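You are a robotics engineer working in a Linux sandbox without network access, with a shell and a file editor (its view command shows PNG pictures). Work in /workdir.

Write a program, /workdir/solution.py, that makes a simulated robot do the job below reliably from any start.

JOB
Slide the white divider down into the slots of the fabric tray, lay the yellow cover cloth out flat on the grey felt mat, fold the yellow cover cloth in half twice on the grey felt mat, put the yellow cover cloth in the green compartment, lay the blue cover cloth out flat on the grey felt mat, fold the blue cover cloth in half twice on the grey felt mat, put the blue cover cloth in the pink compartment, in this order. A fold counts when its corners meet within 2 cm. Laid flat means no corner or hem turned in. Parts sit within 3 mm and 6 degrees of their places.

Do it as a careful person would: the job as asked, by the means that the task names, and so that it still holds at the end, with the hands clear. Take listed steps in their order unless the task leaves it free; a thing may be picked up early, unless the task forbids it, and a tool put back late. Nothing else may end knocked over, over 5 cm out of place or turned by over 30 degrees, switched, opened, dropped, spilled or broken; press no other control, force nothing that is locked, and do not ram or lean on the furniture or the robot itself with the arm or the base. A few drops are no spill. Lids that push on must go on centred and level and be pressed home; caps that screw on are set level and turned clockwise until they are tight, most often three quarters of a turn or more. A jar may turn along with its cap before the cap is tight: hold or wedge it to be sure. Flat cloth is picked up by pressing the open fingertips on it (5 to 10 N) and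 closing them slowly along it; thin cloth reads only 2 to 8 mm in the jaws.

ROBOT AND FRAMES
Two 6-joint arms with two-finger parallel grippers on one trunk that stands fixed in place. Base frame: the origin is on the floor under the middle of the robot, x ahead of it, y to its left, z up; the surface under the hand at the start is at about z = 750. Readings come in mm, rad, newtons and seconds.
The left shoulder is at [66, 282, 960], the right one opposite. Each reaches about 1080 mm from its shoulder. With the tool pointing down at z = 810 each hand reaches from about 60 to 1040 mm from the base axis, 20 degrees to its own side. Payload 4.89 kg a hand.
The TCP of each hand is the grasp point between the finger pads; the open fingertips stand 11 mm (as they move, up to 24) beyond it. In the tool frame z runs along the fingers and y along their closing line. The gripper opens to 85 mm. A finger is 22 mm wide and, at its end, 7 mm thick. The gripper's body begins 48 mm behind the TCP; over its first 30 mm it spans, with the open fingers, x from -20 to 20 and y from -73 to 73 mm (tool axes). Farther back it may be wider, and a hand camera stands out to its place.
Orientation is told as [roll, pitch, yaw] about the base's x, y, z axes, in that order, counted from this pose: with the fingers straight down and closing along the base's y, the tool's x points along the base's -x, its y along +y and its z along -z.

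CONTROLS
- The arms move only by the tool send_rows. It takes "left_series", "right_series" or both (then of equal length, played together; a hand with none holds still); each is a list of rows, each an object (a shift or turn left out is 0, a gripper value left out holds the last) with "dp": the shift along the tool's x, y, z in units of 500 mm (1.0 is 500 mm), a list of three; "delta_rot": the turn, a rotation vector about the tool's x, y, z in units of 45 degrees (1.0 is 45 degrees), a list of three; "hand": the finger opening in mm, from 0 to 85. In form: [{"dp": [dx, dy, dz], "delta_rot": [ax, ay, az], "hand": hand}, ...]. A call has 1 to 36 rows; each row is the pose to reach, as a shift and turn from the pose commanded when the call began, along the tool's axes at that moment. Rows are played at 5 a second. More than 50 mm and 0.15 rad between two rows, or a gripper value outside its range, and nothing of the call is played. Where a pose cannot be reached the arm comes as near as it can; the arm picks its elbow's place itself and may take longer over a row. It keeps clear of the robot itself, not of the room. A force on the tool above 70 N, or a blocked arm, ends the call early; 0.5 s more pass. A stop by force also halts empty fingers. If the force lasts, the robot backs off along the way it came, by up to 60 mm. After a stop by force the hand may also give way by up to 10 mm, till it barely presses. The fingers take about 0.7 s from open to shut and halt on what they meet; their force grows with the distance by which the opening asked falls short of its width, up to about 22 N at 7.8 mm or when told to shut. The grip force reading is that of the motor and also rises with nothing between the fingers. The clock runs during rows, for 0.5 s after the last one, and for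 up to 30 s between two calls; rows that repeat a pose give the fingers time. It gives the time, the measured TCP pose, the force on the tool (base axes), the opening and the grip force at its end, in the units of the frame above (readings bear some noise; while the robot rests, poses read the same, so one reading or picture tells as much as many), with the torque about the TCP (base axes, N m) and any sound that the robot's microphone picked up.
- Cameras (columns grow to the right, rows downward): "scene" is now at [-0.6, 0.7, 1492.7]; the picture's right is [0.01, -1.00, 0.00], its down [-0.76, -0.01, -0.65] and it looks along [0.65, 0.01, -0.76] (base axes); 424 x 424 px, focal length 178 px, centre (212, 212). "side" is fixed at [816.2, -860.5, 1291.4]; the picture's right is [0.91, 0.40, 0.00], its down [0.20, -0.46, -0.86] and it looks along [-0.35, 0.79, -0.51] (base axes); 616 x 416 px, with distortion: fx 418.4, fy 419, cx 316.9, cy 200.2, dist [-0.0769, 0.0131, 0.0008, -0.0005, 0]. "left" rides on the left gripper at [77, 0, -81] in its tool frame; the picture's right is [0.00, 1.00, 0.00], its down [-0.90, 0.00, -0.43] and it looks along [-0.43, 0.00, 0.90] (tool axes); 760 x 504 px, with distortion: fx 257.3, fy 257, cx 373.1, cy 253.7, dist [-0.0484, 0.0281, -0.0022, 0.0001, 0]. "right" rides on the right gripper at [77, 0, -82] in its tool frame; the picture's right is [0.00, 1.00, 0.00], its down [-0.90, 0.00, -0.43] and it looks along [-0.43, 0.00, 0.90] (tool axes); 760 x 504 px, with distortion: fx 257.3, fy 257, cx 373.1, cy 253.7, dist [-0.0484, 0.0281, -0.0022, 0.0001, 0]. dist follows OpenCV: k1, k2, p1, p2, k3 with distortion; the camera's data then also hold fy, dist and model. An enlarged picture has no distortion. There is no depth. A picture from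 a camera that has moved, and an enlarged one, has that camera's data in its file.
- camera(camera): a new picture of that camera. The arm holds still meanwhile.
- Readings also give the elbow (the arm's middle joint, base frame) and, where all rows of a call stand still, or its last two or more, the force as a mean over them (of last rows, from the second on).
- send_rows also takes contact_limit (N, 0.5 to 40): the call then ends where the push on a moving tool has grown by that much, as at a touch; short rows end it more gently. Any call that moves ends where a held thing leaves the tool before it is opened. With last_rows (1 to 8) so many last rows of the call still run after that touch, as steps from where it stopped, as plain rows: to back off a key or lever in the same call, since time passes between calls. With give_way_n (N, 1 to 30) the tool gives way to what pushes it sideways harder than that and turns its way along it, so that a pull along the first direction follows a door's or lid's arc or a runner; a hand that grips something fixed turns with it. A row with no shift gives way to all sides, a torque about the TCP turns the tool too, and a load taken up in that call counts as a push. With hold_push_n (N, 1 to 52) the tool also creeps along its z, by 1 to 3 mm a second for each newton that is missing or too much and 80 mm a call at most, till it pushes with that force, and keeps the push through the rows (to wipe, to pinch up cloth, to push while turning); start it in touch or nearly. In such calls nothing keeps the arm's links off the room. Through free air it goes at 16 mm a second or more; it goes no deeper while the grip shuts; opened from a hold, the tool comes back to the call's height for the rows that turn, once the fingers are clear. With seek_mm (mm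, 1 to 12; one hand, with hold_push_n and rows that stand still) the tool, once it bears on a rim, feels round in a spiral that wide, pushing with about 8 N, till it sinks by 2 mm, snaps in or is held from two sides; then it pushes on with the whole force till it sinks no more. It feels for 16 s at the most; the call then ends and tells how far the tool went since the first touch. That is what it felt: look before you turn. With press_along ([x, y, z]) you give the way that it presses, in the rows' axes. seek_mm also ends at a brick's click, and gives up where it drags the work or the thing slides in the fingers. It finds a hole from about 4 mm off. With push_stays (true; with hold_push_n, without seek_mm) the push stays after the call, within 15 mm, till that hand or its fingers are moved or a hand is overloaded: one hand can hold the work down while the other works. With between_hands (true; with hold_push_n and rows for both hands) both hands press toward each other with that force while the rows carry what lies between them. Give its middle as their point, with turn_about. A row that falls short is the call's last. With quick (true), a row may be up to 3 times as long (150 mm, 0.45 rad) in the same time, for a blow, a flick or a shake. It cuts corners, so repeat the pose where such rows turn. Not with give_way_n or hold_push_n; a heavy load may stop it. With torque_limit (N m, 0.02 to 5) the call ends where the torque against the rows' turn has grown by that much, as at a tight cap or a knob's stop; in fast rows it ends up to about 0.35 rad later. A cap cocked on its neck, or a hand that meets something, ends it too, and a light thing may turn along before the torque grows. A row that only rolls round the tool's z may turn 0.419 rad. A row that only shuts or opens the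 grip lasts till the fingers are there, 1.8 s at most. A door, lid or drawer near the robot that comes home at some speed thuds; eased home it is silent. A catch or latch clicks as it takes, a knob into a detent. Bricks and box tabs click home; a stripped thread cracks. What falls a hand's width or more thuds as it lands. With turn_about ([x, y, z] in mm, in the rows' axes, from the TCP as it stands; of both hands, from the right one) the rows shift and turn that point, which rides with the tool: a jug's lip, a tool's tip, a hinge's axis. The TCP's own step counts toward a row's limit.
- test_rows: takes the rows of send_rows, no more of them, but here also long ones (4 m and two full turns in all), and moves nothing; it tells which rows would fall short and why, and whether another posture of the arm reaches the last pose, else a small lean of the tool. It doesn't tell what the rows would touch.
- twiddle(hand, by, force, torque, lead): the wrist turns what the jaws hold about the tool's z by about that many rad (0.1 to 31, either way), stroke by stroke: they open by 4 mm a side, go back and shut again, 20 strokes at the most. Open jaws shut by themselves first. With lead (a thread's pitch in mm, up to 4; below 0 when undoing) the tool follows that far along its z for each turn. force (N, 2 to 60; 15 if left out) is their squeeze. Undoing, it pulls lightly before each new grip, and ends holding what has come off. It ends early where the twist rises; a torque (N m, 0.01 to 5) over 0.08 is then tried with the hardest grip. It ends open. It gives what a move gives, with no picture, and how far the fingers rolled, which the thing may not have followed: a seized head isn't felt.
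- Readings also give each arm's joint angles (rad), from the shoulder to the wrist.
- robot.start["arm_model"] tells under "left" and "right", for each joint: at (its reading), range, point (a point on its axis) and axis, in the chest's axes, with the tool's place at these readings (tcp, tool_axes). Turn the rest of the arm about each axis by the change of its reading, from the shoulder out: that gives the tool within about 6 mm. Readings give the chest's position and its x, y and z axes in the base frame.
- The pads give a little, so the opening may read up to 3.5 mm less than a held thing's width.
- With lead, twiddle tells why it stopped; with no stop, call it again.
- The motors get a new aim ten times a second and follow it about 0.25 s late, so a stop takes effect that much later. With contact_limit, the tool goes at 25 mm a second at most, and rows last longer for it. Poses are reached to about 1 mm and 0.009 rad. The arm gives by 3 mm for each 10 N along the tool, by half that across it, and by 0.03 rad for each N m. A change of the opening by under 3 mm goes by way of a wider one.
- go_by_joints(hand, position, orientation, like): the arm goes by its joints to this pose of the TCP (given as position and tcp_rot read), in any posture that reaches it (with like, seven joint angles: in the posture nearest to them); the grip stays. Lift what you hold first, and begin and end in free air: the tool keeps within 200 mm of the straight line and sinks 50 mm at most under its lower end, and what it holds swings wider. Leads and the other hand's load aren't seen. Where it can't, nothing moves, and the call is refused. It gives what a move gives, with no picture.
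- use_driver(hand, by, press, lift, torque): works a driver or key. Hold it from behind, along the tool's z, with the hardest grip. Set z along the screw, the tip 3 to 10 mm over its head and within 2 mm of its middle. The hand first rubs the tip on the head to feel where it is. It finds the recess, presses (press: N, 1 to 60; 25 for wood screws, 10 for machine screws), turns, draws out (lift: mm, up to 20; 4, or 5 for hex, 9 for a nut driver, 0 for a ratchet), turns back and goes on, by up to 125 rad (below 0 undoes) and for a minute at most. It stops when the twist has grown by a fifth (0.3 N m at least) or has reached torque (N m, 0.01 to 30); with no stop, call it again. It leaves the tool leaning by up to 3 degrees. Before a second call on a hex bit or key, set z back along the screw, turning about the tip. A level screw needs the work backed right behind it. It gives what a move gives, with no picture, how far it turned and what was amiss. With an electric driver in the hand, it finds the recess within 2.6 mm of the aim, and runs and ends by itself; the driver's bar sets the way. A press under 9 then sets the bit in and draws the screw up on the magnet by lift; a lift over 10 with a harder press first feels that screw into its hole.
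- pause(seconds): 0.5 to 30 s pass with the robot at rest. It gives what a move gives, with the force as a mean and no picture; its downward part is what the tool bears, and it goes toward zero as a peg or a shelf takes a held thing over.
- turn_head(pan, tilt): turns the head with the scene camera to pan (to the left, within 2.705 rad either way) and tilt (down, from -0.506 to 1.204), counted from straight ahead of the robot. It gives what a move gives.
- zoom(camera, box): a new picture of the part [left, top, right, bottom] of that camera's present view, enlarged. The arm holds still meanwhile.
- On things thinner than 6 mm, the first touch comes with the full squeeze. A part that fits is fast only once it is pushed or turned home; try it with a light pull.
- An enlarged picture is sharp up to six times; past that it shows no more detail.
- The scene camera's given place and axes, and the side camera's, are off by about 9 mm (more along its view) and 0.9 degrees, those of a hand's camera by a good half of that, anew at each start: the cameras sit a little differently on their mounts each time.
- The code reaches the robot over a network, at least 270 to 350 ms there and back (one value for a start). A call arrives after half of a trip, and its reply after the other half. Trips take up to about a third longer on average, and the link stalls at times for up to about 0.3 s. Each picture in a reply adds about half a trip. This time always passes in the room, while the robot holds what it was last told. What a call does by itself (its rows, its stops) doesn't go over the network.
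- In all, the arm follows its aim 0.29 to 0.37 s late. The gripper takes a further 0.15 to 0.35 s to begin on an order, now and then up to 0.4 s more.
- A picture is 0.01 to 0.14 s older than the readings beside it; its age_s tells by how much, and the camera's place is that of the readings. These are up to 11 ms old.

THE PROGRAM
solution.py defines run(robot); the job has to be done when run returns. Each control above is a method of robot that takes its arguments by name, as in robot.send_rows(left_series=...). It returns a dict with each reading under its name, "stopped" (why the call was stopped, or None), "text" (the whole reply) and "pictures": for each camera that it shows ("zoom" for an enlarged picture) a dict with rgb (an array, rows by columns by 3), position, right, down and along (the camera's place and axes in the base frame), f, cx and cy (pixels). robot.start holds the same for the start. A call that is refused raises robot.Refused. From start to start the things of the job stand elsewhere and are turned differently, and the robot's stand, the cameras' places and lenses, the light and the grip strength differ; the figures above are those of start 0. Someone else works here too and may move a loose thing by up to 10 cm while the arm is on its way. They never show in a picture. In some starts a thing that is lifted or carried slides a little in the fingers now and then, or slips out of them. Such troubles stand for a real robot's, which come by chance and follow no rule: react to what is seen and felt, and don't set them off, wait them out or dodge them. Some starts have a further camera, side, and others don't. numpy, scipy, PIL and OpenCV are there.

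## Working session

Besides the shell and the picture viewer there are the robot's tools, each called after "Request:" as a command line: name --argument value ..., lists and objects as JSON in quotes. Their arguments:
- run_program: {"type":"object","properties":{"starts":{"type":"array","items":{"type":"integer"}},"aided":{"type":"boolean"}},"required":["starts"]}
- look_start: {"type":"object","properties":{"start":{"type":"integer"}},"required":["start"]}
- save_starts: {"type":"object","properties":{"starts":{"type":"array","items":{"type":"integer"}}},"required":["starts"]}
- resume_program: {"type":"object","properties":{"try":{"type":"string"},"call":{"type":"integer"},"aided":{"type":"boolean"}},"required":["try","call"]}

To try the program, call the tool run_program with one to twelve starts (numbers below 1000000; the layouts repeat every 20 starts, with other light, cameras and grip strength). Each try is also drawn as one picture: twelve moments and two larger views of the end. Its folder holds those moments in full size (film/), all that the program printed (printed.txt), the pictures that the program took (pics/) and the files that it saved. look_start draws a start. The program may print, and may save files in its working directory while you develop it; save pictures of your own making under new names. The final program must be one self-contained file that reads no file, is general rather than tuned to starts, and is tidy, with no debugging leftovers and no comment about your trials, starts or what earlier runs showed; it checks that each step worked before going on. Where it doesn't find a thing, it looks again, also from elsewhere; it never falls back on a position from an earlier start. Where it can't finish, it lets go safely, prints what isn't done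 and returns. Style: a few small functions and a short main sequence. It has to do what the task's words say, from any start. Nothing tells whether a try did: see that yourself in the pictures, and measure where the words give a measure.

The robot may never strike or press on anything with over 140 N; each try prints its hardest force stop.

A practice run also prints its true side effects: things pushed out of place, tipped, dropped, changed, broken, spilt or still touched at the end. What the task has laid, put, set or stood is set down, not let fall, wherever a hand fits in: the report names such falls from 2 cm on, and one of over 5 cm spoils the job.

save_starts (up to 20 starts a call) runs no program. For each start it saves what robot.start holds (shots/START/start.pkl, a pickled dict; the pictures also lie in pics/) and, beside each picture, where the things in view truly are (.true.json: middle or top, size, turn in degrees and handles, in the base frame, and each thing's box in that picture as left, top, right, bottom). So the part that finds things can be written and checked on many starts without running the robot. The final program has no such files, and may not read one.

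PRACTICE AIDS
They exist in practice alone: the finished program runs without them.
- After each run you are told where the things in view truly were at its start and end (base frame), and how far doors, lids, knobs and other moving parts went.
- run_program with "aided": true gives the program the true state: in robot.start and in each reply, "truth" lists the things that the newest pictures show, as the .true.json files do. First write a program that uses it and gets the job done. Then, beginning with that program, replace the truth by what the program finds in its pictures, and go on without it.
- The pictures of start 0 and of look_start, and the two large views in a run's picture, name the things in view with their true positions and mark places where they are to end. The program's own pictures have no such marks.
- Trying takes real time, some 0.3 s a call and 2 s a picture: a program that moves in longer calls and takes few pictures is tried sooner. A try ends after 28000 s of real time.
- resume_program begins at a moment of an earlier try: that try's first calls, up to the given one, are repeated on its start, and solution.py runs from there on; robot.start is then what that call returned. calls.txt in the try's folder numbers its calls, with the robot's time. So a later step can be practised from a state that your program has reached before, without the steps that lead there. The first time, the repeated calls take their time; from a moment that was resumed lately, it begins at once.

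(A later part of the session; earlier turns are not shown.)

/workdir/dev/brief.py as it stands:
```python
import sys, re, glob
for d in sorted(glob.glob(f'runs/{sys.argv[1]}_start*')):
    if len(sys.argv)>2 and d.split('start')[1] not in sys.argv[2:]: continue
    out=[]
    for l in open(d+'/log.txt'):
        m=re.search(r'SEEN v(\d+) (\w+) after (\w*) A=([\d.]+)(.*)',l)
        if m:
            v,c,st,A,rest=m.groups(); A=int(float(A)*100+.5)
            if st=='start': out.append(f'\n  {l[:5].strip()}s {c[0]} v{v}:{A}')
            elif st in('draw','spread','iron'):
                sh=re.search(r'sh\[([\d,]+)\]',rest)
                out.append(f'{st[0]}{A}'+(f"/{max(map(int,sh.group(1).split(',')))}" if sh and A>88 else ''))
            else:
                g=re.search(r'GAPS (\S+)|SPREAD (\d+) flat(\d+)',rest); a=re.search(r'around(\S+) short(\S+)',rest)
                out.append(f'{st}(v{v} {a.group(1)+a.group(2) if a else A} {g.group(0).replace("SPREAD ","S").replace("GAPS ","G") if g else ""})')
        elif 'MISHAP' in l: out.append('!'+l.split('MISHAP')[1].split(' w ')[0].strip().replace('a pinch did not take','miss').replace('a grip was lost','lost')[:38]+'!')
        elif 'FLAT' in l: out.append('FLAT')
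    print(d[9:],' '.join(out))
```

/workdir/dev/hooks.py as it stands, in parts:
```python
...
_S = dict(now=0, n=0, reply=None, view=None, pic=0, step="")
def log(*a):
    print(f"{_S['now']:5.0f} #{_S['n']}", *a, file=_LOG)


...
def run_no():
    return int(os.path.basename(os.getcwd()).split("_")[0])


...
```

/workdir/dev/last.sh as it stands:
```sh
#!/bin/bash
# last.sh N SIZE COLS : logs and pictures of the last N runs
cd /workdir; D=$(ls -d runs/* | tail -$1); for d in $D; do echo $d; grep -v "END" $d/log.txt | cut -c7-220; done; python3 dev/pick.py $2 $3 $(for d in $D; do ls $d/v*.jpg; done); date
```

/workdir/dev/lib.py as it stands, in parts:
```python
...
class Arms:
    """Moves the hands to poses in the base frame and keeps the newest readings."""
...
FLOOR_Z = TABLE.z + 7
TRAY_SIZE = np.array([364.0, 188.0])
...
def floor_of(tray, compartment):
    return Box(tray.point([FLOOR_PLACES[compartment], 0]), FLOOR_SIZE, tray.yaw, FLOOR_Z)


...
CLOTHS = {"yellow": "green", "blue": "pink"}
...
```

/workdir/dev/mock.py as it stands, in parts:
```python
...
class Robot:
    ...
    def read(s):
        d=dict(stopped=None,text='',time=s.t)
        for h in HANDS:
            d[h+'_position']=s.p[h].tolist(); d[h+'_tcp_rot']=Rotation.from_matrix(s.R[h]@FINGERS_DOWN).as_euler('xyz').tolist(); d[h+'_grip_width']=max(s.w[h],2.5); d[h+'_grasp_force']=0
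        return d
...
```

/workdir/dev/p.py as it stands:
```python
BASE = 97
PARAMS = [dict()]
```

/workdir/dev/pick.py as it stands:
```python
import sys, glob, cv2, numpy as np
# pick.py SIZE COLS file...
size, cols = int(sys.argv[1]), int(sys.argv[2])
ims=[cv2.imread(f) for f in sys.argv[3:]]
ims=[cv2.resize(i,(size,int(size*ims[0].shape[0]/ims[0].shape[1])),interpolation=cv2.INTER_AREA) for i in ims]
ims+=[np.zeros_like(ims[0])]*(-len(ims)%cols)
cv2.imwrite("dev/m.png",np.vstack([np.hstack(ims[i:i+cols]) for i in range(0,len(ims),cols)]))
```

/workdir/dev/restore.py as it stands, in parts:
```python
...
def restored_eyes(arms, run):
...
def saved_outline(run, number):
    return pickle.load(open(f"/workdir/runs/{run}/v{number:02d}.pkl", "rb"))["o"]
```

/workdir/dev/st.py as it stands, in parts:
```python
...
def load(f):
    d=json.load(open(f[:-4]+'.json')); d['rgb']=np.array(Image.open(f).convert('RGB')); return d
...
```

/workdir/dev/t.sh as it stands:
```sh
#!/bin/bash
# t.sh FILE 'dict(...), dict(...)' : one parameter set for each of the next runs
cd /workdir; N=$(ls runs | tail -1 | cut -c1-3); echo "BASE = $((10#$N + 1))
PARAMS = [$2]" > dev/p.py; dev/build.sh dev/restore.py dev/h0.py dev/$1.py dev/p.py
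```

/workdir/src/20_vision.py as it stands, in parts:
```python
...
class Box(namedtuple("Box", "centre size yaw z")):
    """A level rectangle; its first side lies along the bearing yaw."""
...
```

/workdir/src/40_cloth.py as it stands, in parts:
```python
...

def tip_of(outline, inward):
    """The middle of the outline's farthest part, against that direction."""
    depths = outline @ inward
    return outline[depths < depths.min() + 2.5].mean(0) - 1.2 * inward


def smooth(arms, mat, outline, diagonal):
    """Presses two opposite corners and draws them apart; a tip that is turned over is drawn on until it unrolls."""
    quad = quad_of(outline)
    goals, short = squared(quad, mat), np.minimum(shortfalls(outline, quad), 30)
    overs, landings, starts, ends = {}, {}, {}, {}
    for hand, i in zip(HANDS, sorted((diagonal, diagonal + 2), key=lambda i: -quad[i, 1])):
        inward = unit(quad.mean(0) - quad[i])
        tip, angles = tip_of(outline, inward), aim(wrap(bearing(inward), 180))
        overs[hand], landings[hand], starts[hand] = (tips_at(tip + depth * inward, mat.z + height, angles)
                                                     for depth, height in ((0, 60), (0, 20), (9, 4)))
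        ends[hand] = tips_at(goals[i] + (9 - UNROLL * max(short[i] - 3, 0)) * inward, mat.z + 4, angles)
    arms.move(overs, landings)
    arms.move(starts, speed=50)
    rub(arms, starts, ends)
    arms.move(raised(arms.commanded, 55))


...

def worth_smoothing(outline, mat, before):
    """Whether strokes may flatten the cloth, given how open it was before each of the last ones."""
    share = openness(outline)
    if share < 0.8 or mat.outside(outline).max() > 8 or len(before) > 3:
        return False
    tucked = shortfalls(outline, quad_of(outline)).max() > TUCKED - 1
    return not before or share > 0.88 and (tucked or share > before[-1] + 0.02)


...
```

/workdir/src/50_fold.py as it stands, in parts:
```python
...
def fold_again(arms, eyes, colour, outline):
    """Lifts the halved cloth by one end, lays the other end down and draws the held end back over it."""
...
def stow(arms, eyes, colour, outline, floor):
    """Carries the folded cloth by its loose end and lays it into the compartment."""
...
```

```bash
cd /workdir; python3 dev/brief.py 093 29 25 2>&1 | cut -c1-260 | head -80
```

```text
start25 
  95s y v1:26 d39 s64 s70 s91/12 i99/4 FLAT fold1(v7 [282,143][5,6,0,0] G[4,11]) fold2(v9 [151,151][3,7,6,9] S32 flat32) fold2(v10 [151,151][7,5,8,2] S33 flat33) stow(v11 [149,141][4,1,27,2] S37 flat37) 
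  478s b v12:33 d45 d54 s76 s94/11 i98/7 i98/3 FLAT fold1(v19 [286,152][10,9,1,0] G[10,31]) fold2(v21 [161,149][9,8,15,3] S51 flat51) fold2(v22 [159,151][15,3,8,8] S56 flat56) !fold_again the second fold came out as! 
  836s b v23:27 d30 s33 s55 s58 s59 s63 d37 s72 s91/5 i94/5 i97/9 i94/15
start29 
  98s y v1:26 d42 s57 s88 i95/8 i99/6 FLAT fold1(v7 [281,143][5,2,1,0] G[4,7]) fold2(v9 [143,142][3,2,2,1] S15 flat12) fold2(v10 [141,141][3,2,2,1] S14 flat12) stow(v11 [137,137][4,2,10,3] S26 flat17) 
  444s b v12:33 d45 s65 s96/7 FLAT fold1(v16 [282,142][1,3,2,0] G[5,11]) fold2(v18 [150,143][3,1,3,4] S25 flat21) fold2(v19 [149,143][4,1,3,4] S22 flat22) stow(v20 [155,153][11,24,2,44] S121 flat121)
```

```bash
cd /workdir; cp src/40_cloth.py old/40_diag.py
python3 - <<'E'
import re
new=open('src/40_cloth.py').read(); old=open('old/src_0020/40_cloth.py').read()
a=new.index('def tip_of('); b=new.index('def worth_smoothing')
oa=old.index('def smooth('); ob=old.index('def worth_smoothing')
open('src/40_cloth.py','w').write(new[:a]+old[oa:ob]+new[b:])
E
cat > dev/f1.py <<'E'

@guarded
def run(robot):
    P = PARAMS[run_no() - BASE]; log("PARAMS", P); globals().update(P.get("g", {}))
    src = P["src"]
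    arms = Arms(robot); eyes = restored_eyes(arms, src); mat = eyes.mat; colour = _S["colour"] = P.get("colour", "yellow")
    tray = Box(np.array([633.4, -314.8]), TRAY_SIZE, 0.2, FLOOR_Z)
    outline = saved_outline(src, P["v"])
    outline = fold_again(arms, eyes, colour, outline)
    stow(arms, eyes, colour, outline, floor_of(tray, CLOTHS[colour]))
E
dev/t.sh f1 'dict(src="093_start29", v=7)'; grep -n "" runs/093_start29/calls.txt | sed -n 122,132p | cut -c1-150; grep -n "fold1" runs/093_start29/log.txt | cut -c1-120
```

```text
122:122 307.0 s send_rows
123:123 311.8 s send_rows
124:124 314.3 s send_rows
125:125 316.4 s send_rows
126:126 320.9 s send_rows
127:127 321.3 s zoom
128:128 325.4 s send_rows
129:129 326.6 s send_rows
130:130 327.9 s send_rows
131:131 329.2 s send_rows
132:132 334.1 s send_rows
19:  301 #120 PINCH fold1 l[722,-46]y-6o40 w2.6 g4 r[475,-20]y-6o40 w2.8 g6
20:  321 #127 SEEN v7 yellow after fold1 A=0.50 box[278,139] around[281,143] short[5,2,1,0] dent-3 | open 0.53 top 767 G
21:  321 #127 RESULT fold1 True
45:  585 #225 PINCH fold1 l[757,-7]y-1o40 w3.0 g8 r[510,-1]y-1o40 w2.9 g4
46:  604 #232 SEEN v16 blue after fold1 A=0.50 box[276,139] around[282,142] short[1,3,2,0] dent-5 | open 0.52 top 769 GA
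47:  604 #232 RESULT fold1 True
```

Request:
resume_program --try "093_start29" --call 127 --aided true

```text
start 29: the program ran to its end; ended at 408 s after 33 calls; force stops 0; side effects: none; picture: runs/098_start29/film.png
truly, at the start (base frame, mm): white divider middle [547.0, -490.0, 779.0], turned 24.0 degrees; yellow cover cloth middle [556.0, 307.0, 767.0], its own corners [[517.0, 301.0, 752.0], [540.0, 397.0, 751.0], [505.0, 247.0, 774.0], [600.0, 181.0, 751.0]], 27% lying open; grey felt mat top [625.0, -15.0, 754.0], turned -90.0 degrees; green compartment top [723.0, -315.0, 757.0], turned -90.0 degrees; blue cover cloth middle [750.0, 308.0, 766.0], its own corners [[645.0, 335.0, 751.0], [712.0, 268.0, 751.0], [785.0, 182.0, 751.0], [804.0, 389.0, 751.0]], 35% lying open; pink compartment top [544.0, -315.0, 757.0], turned -90.0 degrees; fabric tray middle [633.0, -315.0, 770.0], turned -90.0 degrees; light switch rocker middle [1036.0, 200.0, 1143.0], turned to 7.0 degrees (shut -7.0, open 7.0); slotted stand middle [547.0, -490.0, 760.0], turned -66.0 degrees
truly, at the end (base frame, mm): white divider middle [633.0, -314.0, 780.0], turned -90.0 degrees; yellow cover cloth middle [660.0, 6.0, 769.0], its own corners [[586.0, 61.0, 755.0], [626.0, 61.0, 757.0], [592.0, 71.0, 755.0], [604.0, 62.0, 757.0]], 22% lying open; grey felt mat top [625.0, -15.0, 754.0], turned -90.0 degrees; green compartment top [723.0, -315.0, 757.0], turned -90.0 degrees; blue cover cloth middle [750.0, 308.0, 766.0], its own corners [[645.0, 335.0, 751.0], [712.0, 268.0, 751.0], [785.0, 182.0, 751.0], [804.0, 389.0, 751.0]], 35% lying open; pink compartment top [544.0, -315.0, 757.0], turned -90.0 degrees; fabric tray middle [633.0,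 -315.0, 770.0], turned -90.0 degrees
truly, parts that move: light switch rocker turns from -7 (shut) to 7 (open) degrees: 7 at the start, 7 to 7 on the way, 7 at the end
```

```bash
cd /workdir; cat runs/098_start29/log.txt | cut -c1-260; dev/last.sh 1 400 3
```

```text
    0 #0 PARAMS {'src': '093_start29', 'v': 7}
  345 #7 PINCH fold2 l[499,-1]y-43o64 w4.6 g4
  358 #13 PINCH fold2 r[502,-110]y47o64 w1.3 g25
  372 #17 PROBE trailed tip [751,40,844] [[-162,21,1],[-125,20,7],[-18,15,107],[-8,7,92]] w 4.3 1.3
  376 #19 BELOW left [-14,23]
  376 #20 BELOW right [-13,-44]
  376 #21 PROBE measured tip [605,40,812] [[-15,22,2],[21,21,6],[-17,16,76],[-8,7,61]] w 2.8 1.3
  381 #23 PROBE laid tip [606,49,770] [[-17,14,5],[19,12,5],[-17,16,34],[-8,7,19]] w 2.8 1.3
  392 #27 SEEN v4 yellow after fold2 A=0.21 box[144,118] around[150,132] short[15,4,16,12] dent-17 | open 0.21 top 804 SPREAD 45 flat40 [[-13,-1,8],[25,-2,8],[-15,4,28],[3,-2,15]]
  401 #30 PAT z [np.float64(2.5)]
  407 #33 SEEN v5 yellow after fold2 A=0.21 box[145,123] around[150,132] short[17,4,18,13] dent-17 | open 0.22 top 801 SPREAD 40 flat40 [[-16,-3,5],[24,-3,7],[-10,7,5],[2,-2,7]]
  407 #33 MISHAP fold_again the second fold came out askew w 0.1 85.1
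  407 #33 RESULT fold2 False
  407 #33 EXC Traceback (most recent call last):
  File "solution.py", line 1277, in run
    fn(Logged(robot))
    ~~^^^^^^^^^^^^^^^
  File "solution.py", line 1475, in run
    outline = fold_again(arms, eyes, colour, outline)
  File "solution.py", line 1350, in w
    r = fn(*a, **k)
  File "solution.py", line 1150, in fold_again
    raise Mishap("the second fold came out askew")
<run_path>.Mishap: the second fold came out askew

runs/098_start29
#0 PARAMS {'src': '093_start29', 'v': 7}
#7 PINCH fold2 l[499,-1]y-43o64 w4.6 g4
#13 PINCH fold2 r[502,-110]y47o64 w1.3 g25
#17 PROBE trailed tip [751,40,844] [[-162,21,1],[-125,20,7],[-18,15,107],[-8,7,92]] w 4.3 1.3
#19 BELOW left [-14,23]
#20 BELOW right [-13,-44]
#21 PROBE measured tip [605,40,812] [[-15,22,2],[21,21,6],[-17,16,76],[-8,7,61]] w 2.8 1.3
#23 PROBE laid tip [606,49,770] [[-17,14,5],[19,12,5],[-17,16,34],[-8,7,19]] w 2.8 1.3
#27 SEEN v4 yellow after fold2 A=0.21 box[144,118] around[150,132] short[15,4,16,12] dent-17 | open 0.21 top 804 SPREAD 45 flat40 [[-13,-1,8],[25,-2,8],[-15,4,28],[3,-2,15]]
#30 PAT z [np.float64(2.5)]
#33 SEEN v5 yellow after fold2 A=0.21 box[145,123] around[150,132] short[17,4,18,13] dent-17 | open 0.22 top 801 SPREAD 40 flat40 [[-16,-3,5],[24,-3,7],[-10,7,5],[2,-2,7]]
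#33 MISHAP fold_again the second fold came out askew w 0.1 85.1
#33 RESULT fold2 False
#33 EXC Traceback (most recent call last):
 "solution.py", line 1277, in run
(Logged(robot))
^^^^^^^^^^^^^^^
 "solution.py", line 1475, in run
tline = fold_again(arms, eyes, colour, outline)
 "solution.py", line 1350, in w
= fn(*a, **k)
 "solution.py", line 1150, in fold_again
ise Mishap("the second fold came out askew")
ath>.Mishap: the second fold came out askew

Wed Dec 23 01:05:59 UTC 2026
```

View /workdir/dev/m.png

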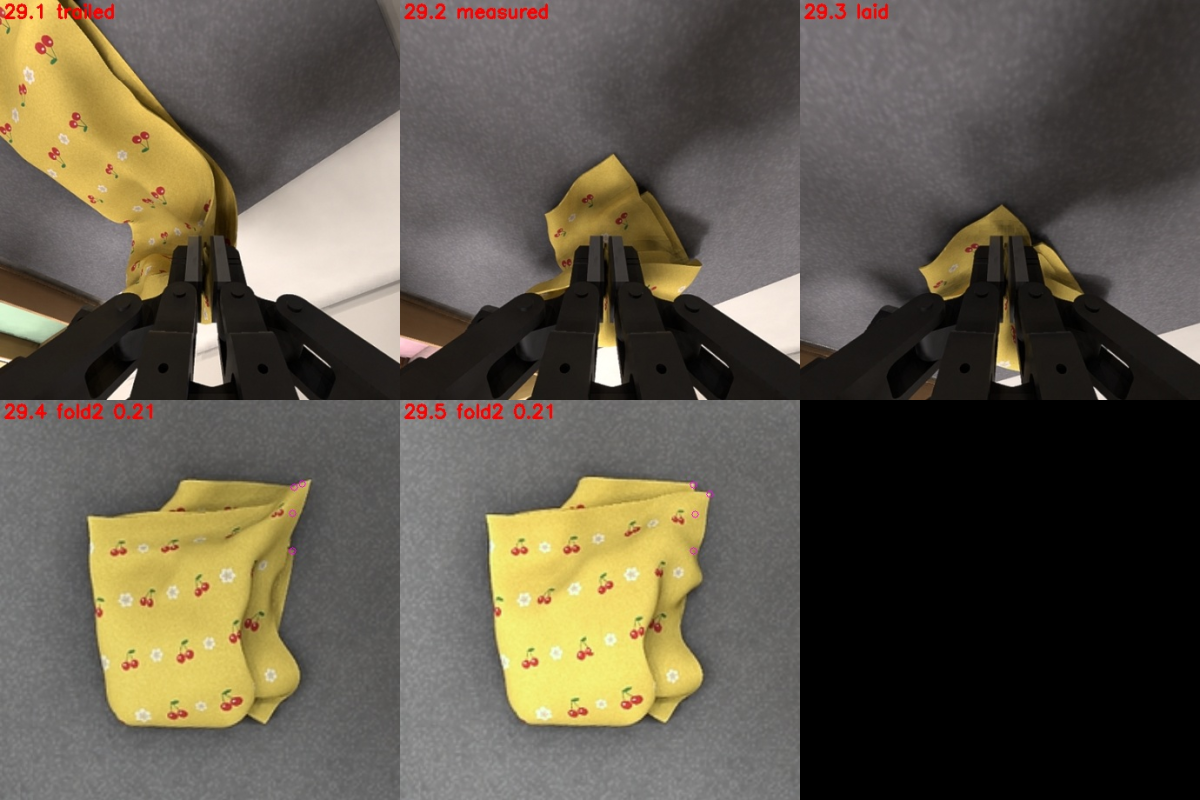

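```bash
cd /workdir; sed -n '/^def inward_for/,$p' old/src_0020/50_fold.py; python3 - <<'E'
import pickle,glob,numpy as np
np.set_printoptions(linewidth=200,suppress=True)
for d in sorted(glob.glob('runs/09[23]_start*')):
    fs=sorted(glob.glob(d+'/v*.pkl')); prev=None
    P=[(f[-6:-4],pickle.load(open(f,'rb'))) for f in fs]
    for i,(n,p) in enumerate(P):
        if p['step']=='fold1' and i+1<len(P) and P[i+1][1]['step']=='fold2' and p['tc'] is not None:
            o=p['tc']; far=np.argsort(-o[:,0]); ref=o[far[:2]].mean(0); ref[2]=754
            order=list(far[:2])+list(far[2:])
            print(d[5:],n,'f1',np.round(o[order[:2]]-ref).astype(int).tolist(),np.round(o[order[2:]]-[*o[order[2:]].mean(0)[:2],754]).astype(int).tolist())
            for j in (1,2,3):
                if i+j<len(P) and P[i+j][1]['step']=='fold2': print('      f2',np.round(P[i+j][1]['tc'][order]-ref).astype(int).tolist())
E
```

```text
093_start24 12 f1 [[4, 0, 3], [-4, 0, 3]] [[4, 12, 2], [-4, -12, 6]]
      f2 [[-274, -20, 26], [-256, -16, 15], [-260, 0, 2], [-274, -28, 4]]
      f2 [[-284, -14, 15], [-256, -14, 13], [-260, 2, 1], [-274, -28, 2]]
093_start24 26 f1 [[2, 0, 1], [-2, 0, 14]] [[1, 4, 2], [-1, -4, 1]]
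      f2 [[-255, -10, 33], [-276, -2, 12], [-266, 2, 3], [-269, -3, 1]]
      f2 [[-266, 0, 11], [-279, -1, 1], [-266, 2, 3], [-269, -3, 1]]
093_start25 07 f1 [[2, -2, 9], [-2, 2, 19]] [[0, 2, 1], [0, -2, 1]]
      f2 [[-254, -10, 12], [-238, -14, 7], [-264, 4, 1], [-266, 2, 1]]
      f2 [[-256, -10, 8], [-238, -14, 5], [-264, 6, 1], [-266, 2, 1]]
093_start25 19 f1 [[4, 4, 1], [-4, -4, 2]] [[7, 14, 1], [-7, -14, 3]]
      f2 [[-272, 8, 25], [-254, 0, 18], [-246, 32, 1], [-276, -10, 1]]
      f2 [[-272, 10, 26], [-256, 0, 17], [-244, 36, 1], [-276, -10, 1]]
093_start26 31 f1 [[2, 0, 1], [-2, 0, 5]] [[6, -7, 8], [-6, 7, 12]]
      f2 [[-272, -14, 21], [-238, -18, 8], [-260, -16, 8], [-272, -8, 12]]
      f2 [[-278, -12, 11], [-240, -18, 7], [-260, -18, 6], [-274, -8, 8]]
093_start27 27 f1 [[0, -2, 1], [0, 2, 1]] [[0, -7, 15], [0, 7, 15]]
      f2 [[-202, -14, 28], [-268, -8, 39], [-264, -10, 15], [-262, 6, 19]]
      f2 [[-204, -10, 28], [-280, 2, 14], [-266, 2, 5], [-264, 8, 8]]
093_start29 07 f1 [[2, -2, 1], [-2, 2, 2]] [[0, -4, 4], [0, 4, 5]]
      f2 [[-264, -8, 15], [-270, -16, 15], [-274, -10, 4], [-274, -6, 6]]
      f2 [[-264, -6, 10], [-270, -16, 12], [-274, -8, 3], [-274, -6, 5]]
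093_start29 16 f1 [[2, -4, 1], [-2, 4, 6]] [[2, 2, 1], [-2, -2, 1]]
      f2 [[-280, -6, 14], [-290, 6, 14], [-269, 10, 1], [-272, 6, 1]]
      f2 [[-283, -6, 7], [-291, 8, 5], [-269, 10, 2], [-272, 6, 1]]
093_start35 11 f1 [[2, -2, 4], [-2, 2, 6]] [[4, -1, 5], [-4, 1, 9]]
      f2 [[-254, 4, 25], [-272, -2, 21], [-264, -12, 2], [-272, -8, 1]]
      f2 [[-258, 10, 9], [-276, 4, 7], [-260, -12, 3], [-272, -8, 4]]
```

```bash
cd /workdir; ls -t dev/*.py | tr '\n' ' '; echo; for d in runs/0[5-9]*_start*; do if grep -q PARAMS $d/log.txt 2>/dev/null; then echo "${d#runs/} $(grep PARAMS $d/log.txt | head -1| cut -d'{' -f2- | tr -d "' " | cut -c1-90) => $(grep -o 'SPREAD [0-9]*' $d/log.txt | cut -c8- | tr '\n' ' ')"; fi; done | head -70; sed -n '30,110p' old/src_0020/50_fold.py
```

```text
dev/p.py dev/f1.py dev/u4.py dev/u3.py dev/tips.py dev/u2.py dev/mock.py dev/lib.py dev/hooks.py dev/col2.py dev/brief.py dev/all.py dev/st.py dev/st2.py dev/d1.py dev/h3.py dev/restore.py dev/h4.py dev/u1.py dev/ik2.py dev/ik.py dev/h1.py dev/h2.py dev/h0.py dev/f3.py dev/g4.py dev/g6.py dev/g5.py dev/g7.py dev/g3.py dev/g2.py dev/g1.py dev/t_off.py dev/data.py dev/f2.py dev/sheet.py dev/t_tray.py dev/e8.py dev/e7.py dev/e6.py dev/e5.py dev/lib3.py dev/e4.py dev/pick.py dev/exp3.py dev/grips.py dev/exp.py dev/exp2.py dev/strips.py dev/corners.py dev/reach.py dev/t_cal.py dev/t_col.py dev/m2.py dev/lib0.py dev/mont.py 
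059_start0 0#0PARAMS056False => 93 
059_start1 0#0PARAMS064False => 
059_start10 0#0PARAMS3064True => 29 
059_start11 0#0PARAMS3074True => 32 
059_start2 0#0PARAMS3074False => 53 
059_start3 0#0PARAMS3056False => 
059_start4 0#0PARAMS064True => 
059_start5 0#0PARAMS074True => 
059_start6 0#0PARAMS3056True => 103 
059_start7 0#0PARAMS3064True => 
059_start8 0#0PARAMS074True => 
059_start9 0#0PARAMS056True => 32 
060_start2 } => 142 
061_start2 MODE:slay,END:-1} => 168 
062_start2 } => 45 
063_start2 DEPTH:26,OPEN:70,TILT:0,OVER:-25} => 48 
064_start2 } => 42 
065_start2 } => 59 
066_start2 SWEEP:0,TILT:0,OVER:-50,STROKE:9} => 69 69 
067_start2 SWEEP:0,TILT:65,OVER:-15,REL:28,PICS:1} => 48 
068_start2 SWEEP:0,TILT:52,OVER:-15,REL:40,PICS:1,DEPTH:19,OPEN:62,RDEPTH:15} => 63 
069_start2 } => 126 
070_start10 } => 114 
071_start2 PICS:1,END_PINCHES:((18,62),(14,60)),PRESS:{press_along:[-0.707,0,0.707]}} => 40 
072_start2 } => 20 
073_start10 } => 
074_start9 } => 181 
075_start9 } => 33 
076_start10 } => 29 
077_start2 } => 168 
078_start9 PICS:1} => 34 
079_start10 PICS:1} => 52 
080_start2 PICS:1} => 16 
081_start4 v:6,acts:[(tip,32,25,3.5,4),(tipiron,10,0,3.5,4)]} => 
082_start0 v:5,edge:<function<lambda>at0x7f7764ba91c0>,acts:[(hem,45,55,3.5,4),(tipiron,12,0,3.5,4),( => 
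083_start0 v:5,edge:<function<lambda>at0x7f14643491c0>,acts:[(hem,45,55,3.5,4),(tipiron,12,0,3.5,4),( => 
084_start0 v:5,acts:[(unroll,23,1.3,3.5,4),(tipiron,10,0,3.5,4),(tipiron,10,0,3.5,4)]} => 
085_start10 } => 66 
086_start10 PICS:1} => 33 27 
087_start2 PICS:1} => 49 55 
088_start10 } => 26 
089_start2 } => 28 
090_start10 } => 29 23 
091_start2 } => 17 6 
094_start31 tries:[(46,44,35,40,0),(46,44,60,60,-25)],fold:True} => 162 162 
095_start31 tries:[(0,36,3.5),(0,30,3.5)]} => 
096_start31 tries:[(-4,40,8),(-4,30,8)]} => 
097_start31 } => 
098_start29 src:093_start29,v:7} => 45 40 
    pinch(arms, starts)
    span, way = starts["left"].pos - starts["right"].pos, heading(-90)
    hang = HALF_SIDE - MIDDLE_OPENING / 2 - 3
    runs, heights = np.cumsum([0, 15, 1.1 * (hang - 41), 110]), mat.z + np.array([14, 15, hang - 25, hang + 10])

    def back(run):
        return {hand: tips_at(mat.centre + (95 - run) * way + [OUTWARD[hand] * (np.linalg.norm(span) - 2) / 2, 0],
                              np.interp(run, runs, heights), aim()) for hand in HANDS}

    top = raised(back(runs[-1]), 12)
    arms.move({hand: Pose(xyz(arms.commanded[hand].pos, pose.pos[2])) for hand, pose in top.items()}, speed=100)
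    arms.move(top, back(runs[-1]), speed=120, rest=3)
    arms.follow([back(runs[-1] * (1 - share)) for share in eased(runs[-1] / 14)])
    arms.let_go(HANDS, 22)


def fold_once(arms, eyes, colour, outline):
    """Halves the cloth along a line that runs away from the robot; its open edge comes to the left."""
    mat, quad = eyes.mat, quad_of(outline)
    near, *_, far = sorted((quad + np.roll(quad, 1, 0)) / 2, key=lambda middle: middle[0])
    line = unit(far - near)
    drape(arms, mat, {hand: tips_at(edge_point(outline, (near + far) / 2, side * line) - 13 * side * line,
                                    mat.z + 4, aim(bearing(line)), MIDDLE_OPENING) for hand, side in OUTWARD.items()})
    outline = find_cloth(eyes, colour, mat.centre)
    if not is_rectangle(outline, (CLOTH_SIDE, HALF_SIDE), mat):
        raise Mishap("the first fold came out askew")
    return outline


def leaning(tip, outward, depth, z, opening, lean=END_LEAN):
    """The hand leaning outward over a corner, with the lowest edge of its fingertips at that depth and height."""
    back, up = 11 * heading(lean)
    return tips_at(tip - (depth + back) * outward, z + up, aim(bearing(outward), lean), opening)


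def take_end(arms, mat, box):
    """Pinches the two far corners of the halved cloth so that the hands lean outward."""
    (loose, outward), (spine, spine_outward) = (
        (box.point(box.size / 2 * [1, side] + [0, drawn]), unit([1, side] @ box.axes)) for side, drawn in ((1, 0), (-1, 7)))
    right = leaning(spine, spine_outward, 18, mat.z + 5, 62)
    left = leaning(loose, outward, 9, mat.z + 5, 64, lean=0)
    arms.move({"left": left.shifted(80 * UP), "right": right.shifted([0, -90, 100])})
    gather(arms, {"left": left}, final=10)
    arms.follow([{"left": leaning(loose, outward, 9 + 8 * t, mat.z + 1.5, 10, t * END_LEAN)} for t in eased(6)])
    arms.move({"left": Pose(grip=0)}, rest=3)
    arms.move({"left": arms.commanded["left"].shifted(6 * UP)})
    pinch(arms, {"right": right}, lift=6)
    if not arms.holds("left"):
        raise Mishap("a pinch did not take")


def tilted(angles, toward, degrees):
    """Tool angles with the hand's body tipped that far in a direction."""
    tilt = Rotation.from_rotvec(np.radians(degrees) * xyz(across(toward), 0))
    return wrap((tilt * Rotation.from_euler("xyz", angles, degrees=True)).as_euler("xyz", degrees=True), 360, angles)


def lower_lengths(eyes, colour, box):
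    """How long the lower half is from its near end to the fold, on each hand's side, as the head sees it."""
    region = box.sized(*box.size + 110)._replace(z=box.z + 4)
    plan = Plan(eyes.from_head(region), region, step=0.7)
    cloth = binary_opening(plan.mask(CLOTH_COLOURS[colour]), iterations=3)
    x, y = np.moveaxis(box.local(plan.grid), -1, 0)
    lanes = cloth.any(0) & (np.abs(y[0]) < 45)
    if lanes.mean() < 0.15:
        raise Mishap("the fold is hidden")
    lengths = (np.where(cloth, x, -np.inf).max(0) - np.where(cloth, x, np.inf).min(0))[lanes]
    middle, skew = least_squares(lambda p: p[0] + p[1] * y[0, lanes] / 45 - lengths, [np.median(lengths), 0],
                                 loss="cauchy", f_scale=1.5).x
    return {hand: middle + side * np.clip(skew, -9, 9) for hand, side in OUTWARD.items()}


def turn_over(arms, eyes, colour, box):
    """Carries the held end over, tipping the hands with it, and draws it on until the fold lies half way."""
    holds = {hand: arms.commanded[hand]._replace(grip=0) for hand in HANDS}

    def stage(runs, height=FLIP_HEIGHT, share=1.0):
        return {hand: tips_at(fingertips(pose)[:2] + [-runs[hand], ASIDE] @ box.axes * share, box.z + height,
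                              tilted(pose.angles, -box.axes[0], share * FLIP_TILT)) for hand, pose in holds.items()}

    runs = dict.fromkeys(HANDS, 145.0)
```

```bash
cd /workdir; wc -c dev/g?.py dev/h?.py dev/f[23].py | tr '\n' ' '; grep -l "drape\|hang" dev/g?.py dev/h?.py dev/f[23].py; for r in 069_start2 070_start10 073_start10 074_start9 075_start9 076_start10 077_start2; do echo "== $r"; grep -h "PINCH\|SEEN\|MISHAP" runs/$r/log.txt | cut -c1-170 | head -4; done
```

```text
 1163 dev/g1.py  1693 dev/g2.py  2950 dev/g3.py  4148 dev/g4.py   449 dev/g5.py   395 dev/g6.py  3484 dev/g7.py   952 dev/h0.py  2804 dev/h1.py  2500 dev/h2.py   695 dev/h3.py  2740 dev/h4.py  2995 dev/f2.py   672 dev/f3.py 27640 total dev/g1.py
dev/g3.py
dev/g4.py
dev/h2.py
== 069_start2
  375 #6 PINCH fold2 True l[750,1]y-135o64 w2.7 g21
  392 #12 PINCH fold2 True r[754,-105]y135o62 w2.5 g21
  417 #21 SEEN v1 yellow after fold2 A=0.25 box[147,130] around[158,141] short[12,0,6,6] dent-13 | open 0.26 top 794 SPREAD 126 flat121 [[-47,-2,19],[-47,-3,9],[73,-15,44
== 070_start10
  269 #7 PINCH fold2 True l[751,1]y-135o64 w3.8 g8
  288 #14 PINCH fold2 True r[756,-107]y135o62 w2.2 g8
  313 #23 SEEN v1 yellow after fold2 A=0.24 box[146,126] around[151,129] short[5,5,9,1] dent-8 | open 0.24 top 782 SPREAD 114 flat113 [[12,13,23],[-41,5,10],[-40,0,10],[7
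== 073_start10
  262 #8 PINCH fold2 False l[756,6]y45o62 w2.7 g25 r[760,-119]y-45o60 w0.0 g20
== 074_start9
  304 #7 PINCH fold2 True l[755,7]y46o62 w1.7 g24 r[760,-118]y-44o60 w2.6 g24
  322 #15 SEEN v1 blue after fold2 A=0.26 box[142,141] around[157,144] short[5,3,0,14] dent-12 | open 0.26 top 788 SPREAD 181 flat181 [[115,-71,6],[-38,24,13],[-37,27,12]
== 075_start9
  306 #6 PINCH fold2 True l[748,0]y46o72 w3.3 g24 r[751,-110]y-44o68 w3.3 g24
  326 #14 SEEN v1 blue after fold2 A=0.26 box[141,140] around[152,143] short[3,1,2,7] dent-5 | open 0.26 top 799 SPREAD 33 flat33 [[6,-19,17],[-4,-1,18],[0,13,10],[-4,6,6
== 076_start10
  266 #7 PINCH fold2 True l[749,-1]y45o72 w3.6 g25 r[752,-110]y-45o68 w4.0 g4
  285 #15 SEEN v1 yellow after fold2 A=0.26 box[139,139] around[155,141] short[1,6,2,7] dent-6 | open 0.26 top 784 SPREAD 29 flat26 [[-11,-5,33],[0,3,7],[-2,-2,8],[14,3,3
== 077_start2
  375 #7 PINCH fold2 True l[748,-1]y45o72 w7.9 g20 r[750,-109]y-45o68 w3.8 g6
  395 #15 SEEN v1 yellow after fold2 A=0.25 box[139,139] around[155,142] short[3,1,1,18] dent-16 | open 0.25 top 796 SPREAD 168 flat167 [[-39,15,19],[-40,15,10],[115,-47,
```

View /workdir/start0/pics/000_side.png

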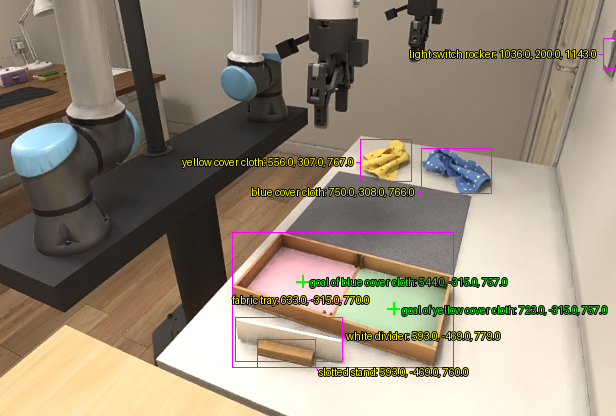

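```bash
cd /workdir; cat dev/ik.py; cat dev/ik2.py | head -30; python3 - <<'E'
import pickle,numpy as np
s=pickle.load(open('shots/0/start.pkl','rb'))
print(s['arm_model']['left'])
E
```

```text
import pickle, sys
sys.path.insert(0, '/workdir/dev')
from lib import *
M = pickle.load(open('/workdir/shots/0/start.pkl','rb'))['arm_model']
def fk(h, q):
    m = M[h]; P = np.array(m['point'] + [m['tcp']], float); A = np.array(m['axis'], float); R = np.array(m['tool_axes'], float).T
    for i in range(7):
        if i == 2: continue
        r = Rotation.from_rotvec(unit(A[i]) * (q[i] - m['at'][i])).as_matrix()
        P[i+1:] = (P[i+1:] - P[i]) @ r.T + P[i]; A[i+1:] = A[i+1:] @ r.T; R = r @ R
    return P + [0, 0, 960], R, A
def ik(h, pose, q0=None):
    q0 = np.array(M[h]['at'] if q0 is None else q0)
    def f(q):
        P, R, _ = fk(h, q)
        return np.r_[(P[-1] - pose.pos) / 200, Rotation.from_matrix(R @ tool_axes(pose.angles).T).as_rotvec(), 1e-4 * (q - q0)]
    return least_squares(f, q0).x
def show(h, poses):
    q = None
    for p in poses: q = ik(h, p, q)
    P, R, A = fk(h, q)
    print(h[0], np.round(q, 2), 'elbow', P[3].round(), 'w1', P[4].round(), 'w2', P[5].round(), 'wc', (P[7] - 242 * R[:, 2]).round(), 'tcp', P[7].round())
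def flip_poses(h, xy, z, lean, splay, tilt):
    a = tilted(aim(-135 * OUTWARD[h], lean), OUTWARD[h] * heading(90), splay)
    return [tips_at(xy, z, aim(-45 * OUTWARD[h] * k)) for k in (1, 2)] + [tips_at(xy, z, tilted(a, heading(180), t)) for t in np.linspace(0, tilt, 5)]
if __name__ == '__main__':
    print('067 end'); show('left', flip_poses('left', (520, 1), 782, 0, 0, 65)); show('right', flip_poses('right', (525, -113), 782, -15, 12, 65))
    print('069 stop'); show('left', flip_poses('left', (573, 0), 833, 0, 18, 70)); show('right', flip_poses('right', (577, -105), 833, -8, 0, 70))
    print('wish'); show('left', flip_poses('left', (560, 0), 782, 0, 0, 65)); show('left', flip_poses('left', (560, 0), 782, 0, -10, 70)); show('right', flip_poses('right', (560, -113), 782, -15, 12, 65))
from ik import *
for lean, turn in ((45, 80), (45, 75), (55, 85), (35, 70)):
    print(lean, turn)
    for h, y in (('left', 0), ('right', -110)):
        a = aim(45 * OUTWARD[h], lean)
        show(h, [tips_at((750, y), 765, a)])
        show(h, [tips_at((750, y), 765, a)] + [tips_at((750 - 190 * t, y), 778, tilted(a, heading(180), turn * t)) for t in np.linspace(0, 1, 5)])
    print(np.round(tilted(a, heading(180), turn)))
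{'at': [-0.04049, 0.12514, 0.0, 1.60291, 1.72823, 1.57045, -0.04032], 'range': [[-2.96706, 2.96706], [-1.65806, 1.95477], [0.0, 0.0], [0.03491, 2.86234], [-1.15192, 4.76475], [-2.96706, 2.96706], [-3.05433, 3.05433]], 'point': [[60.0, 420.0, 0.0], [65.6, 282.1, 0.0], [65.6, 282.1, 0.0], [113.3, 415.1, 421.7], [500.1, 430.8, 360.3], [505.3, 303.9, 360.3], [605.2, 307.9, 260.3]], 'axis': [[0.0, 0.0, -1.0], [-0.0404, 0.9992, 0.0], [0.0, 0.0, 0.0], [-0.0404, 0.9992, 0.0], [0.0404, -0.9992, 0.0], [0.9992, 0.0404, 0.0002], [-0.0002, 0.0003, 1.0]], 'slides': [False, False, False, False, False, False, False], 'tcp': [605.2, 307.9, 118.2], 'tool_axes': [[-1.0, -0.0002, -0.0002], [-0.0002, 1.0, -0.0003], [0.0002, -0.0003, -1.0]]}
```

```bash
cd /workdir; sed -n '1,14p;110,135p' old/src_0020/50_fold.py; python3 - <<'E'
import pickle,numpy as np
d=pickle.load(open('runs/093_start29/v07.pkl','rb')); print(d['tc'], d['o'].min(0), d['o'].max(0))
E
ls runs/093_start29/pics | head -8; cat dev/last.sh
```

```text
# ---------------------------------------------------------------- folding and stowing

HALF_SIDE = CLOTH_SIDE / 2
MIDDLE_OPENING = 40.0
STACK_PINCH = (24.0, 64.0)
END_LEAN = 45.0
FLIP_TILT = 78.0
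FLIP_HEIGHT = 40.0
ASIDE, FOLD_BULGE = -3.0, 0.0


def edge_point(outline, start, way):
    runs = dict.fromkeys(HANDS, 145.0)
    arms.follow([stage(runs, np.interp(t, [0, 0.45, 0.7, 1], [16, 66, 66, FLIP_HEIGHT]), t) for t in eased(14)])
    for _ in range(5):
        excess = np.array([*lower_lengths(eyes, colour, box).values()]) - box.size[0] / 2 - FOLD_BULGE
        if excess.max() < 2 or excess.sum() < 0:
            break
        runs = {hand: min(runs[hand] + np.clip(0.75 * (excess.mean() + more), 0, 50), CLOTH_SIDE - 20)
                for hand, more in zip(HANDS, excess)}
        arms.move(stage(runs), speed=60, rest=1)
    before_release(arms)
    arms.let_go(HANDS, 24, rise=30)
    arms.move({hand: Pose(pose.pos + [50, 60 * OUTWARD[hand], 90], holds[hand].angles)
               for hand, pose in arms.commanded.items()})


def before_release(arms):
    pass


def loose_corner(outline, mat):
    """Where the four corners of the twice folded cloth lie, and the way from there to its middle."""
    box = fit_box(outline, mat.z).facing(0)
    return box.point(box.size / 2 * [-1, 1]), unit([1, -1] @ box.axes)


def pat(arms, mat, tip, inward):
[[765.  10. 755.]
 [762.  13. 756.]
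 [486.  15. 759.]
 [487.   8. 758.]] [ 483.27266471 -125.20773275] [765.20954219  18.78095744]
000_left.json
000_left.png
000_right.json
000_right.png
000_scene.json
000_scene.png
000_side.json
000_side.png
#!/bin/bash
# last.sh N SIZE COLS : logs and pictures of the last N runs
cd /workdir; D=$(ls -d runs/* | tail -$1); for d in $D; do echo $d; grep -v "END" $d/log.txt | cut -c7-220; done; python3 dev/pick.py $2 $3 $(for d in $D; do ls $d/v*.jpg; done); date
```

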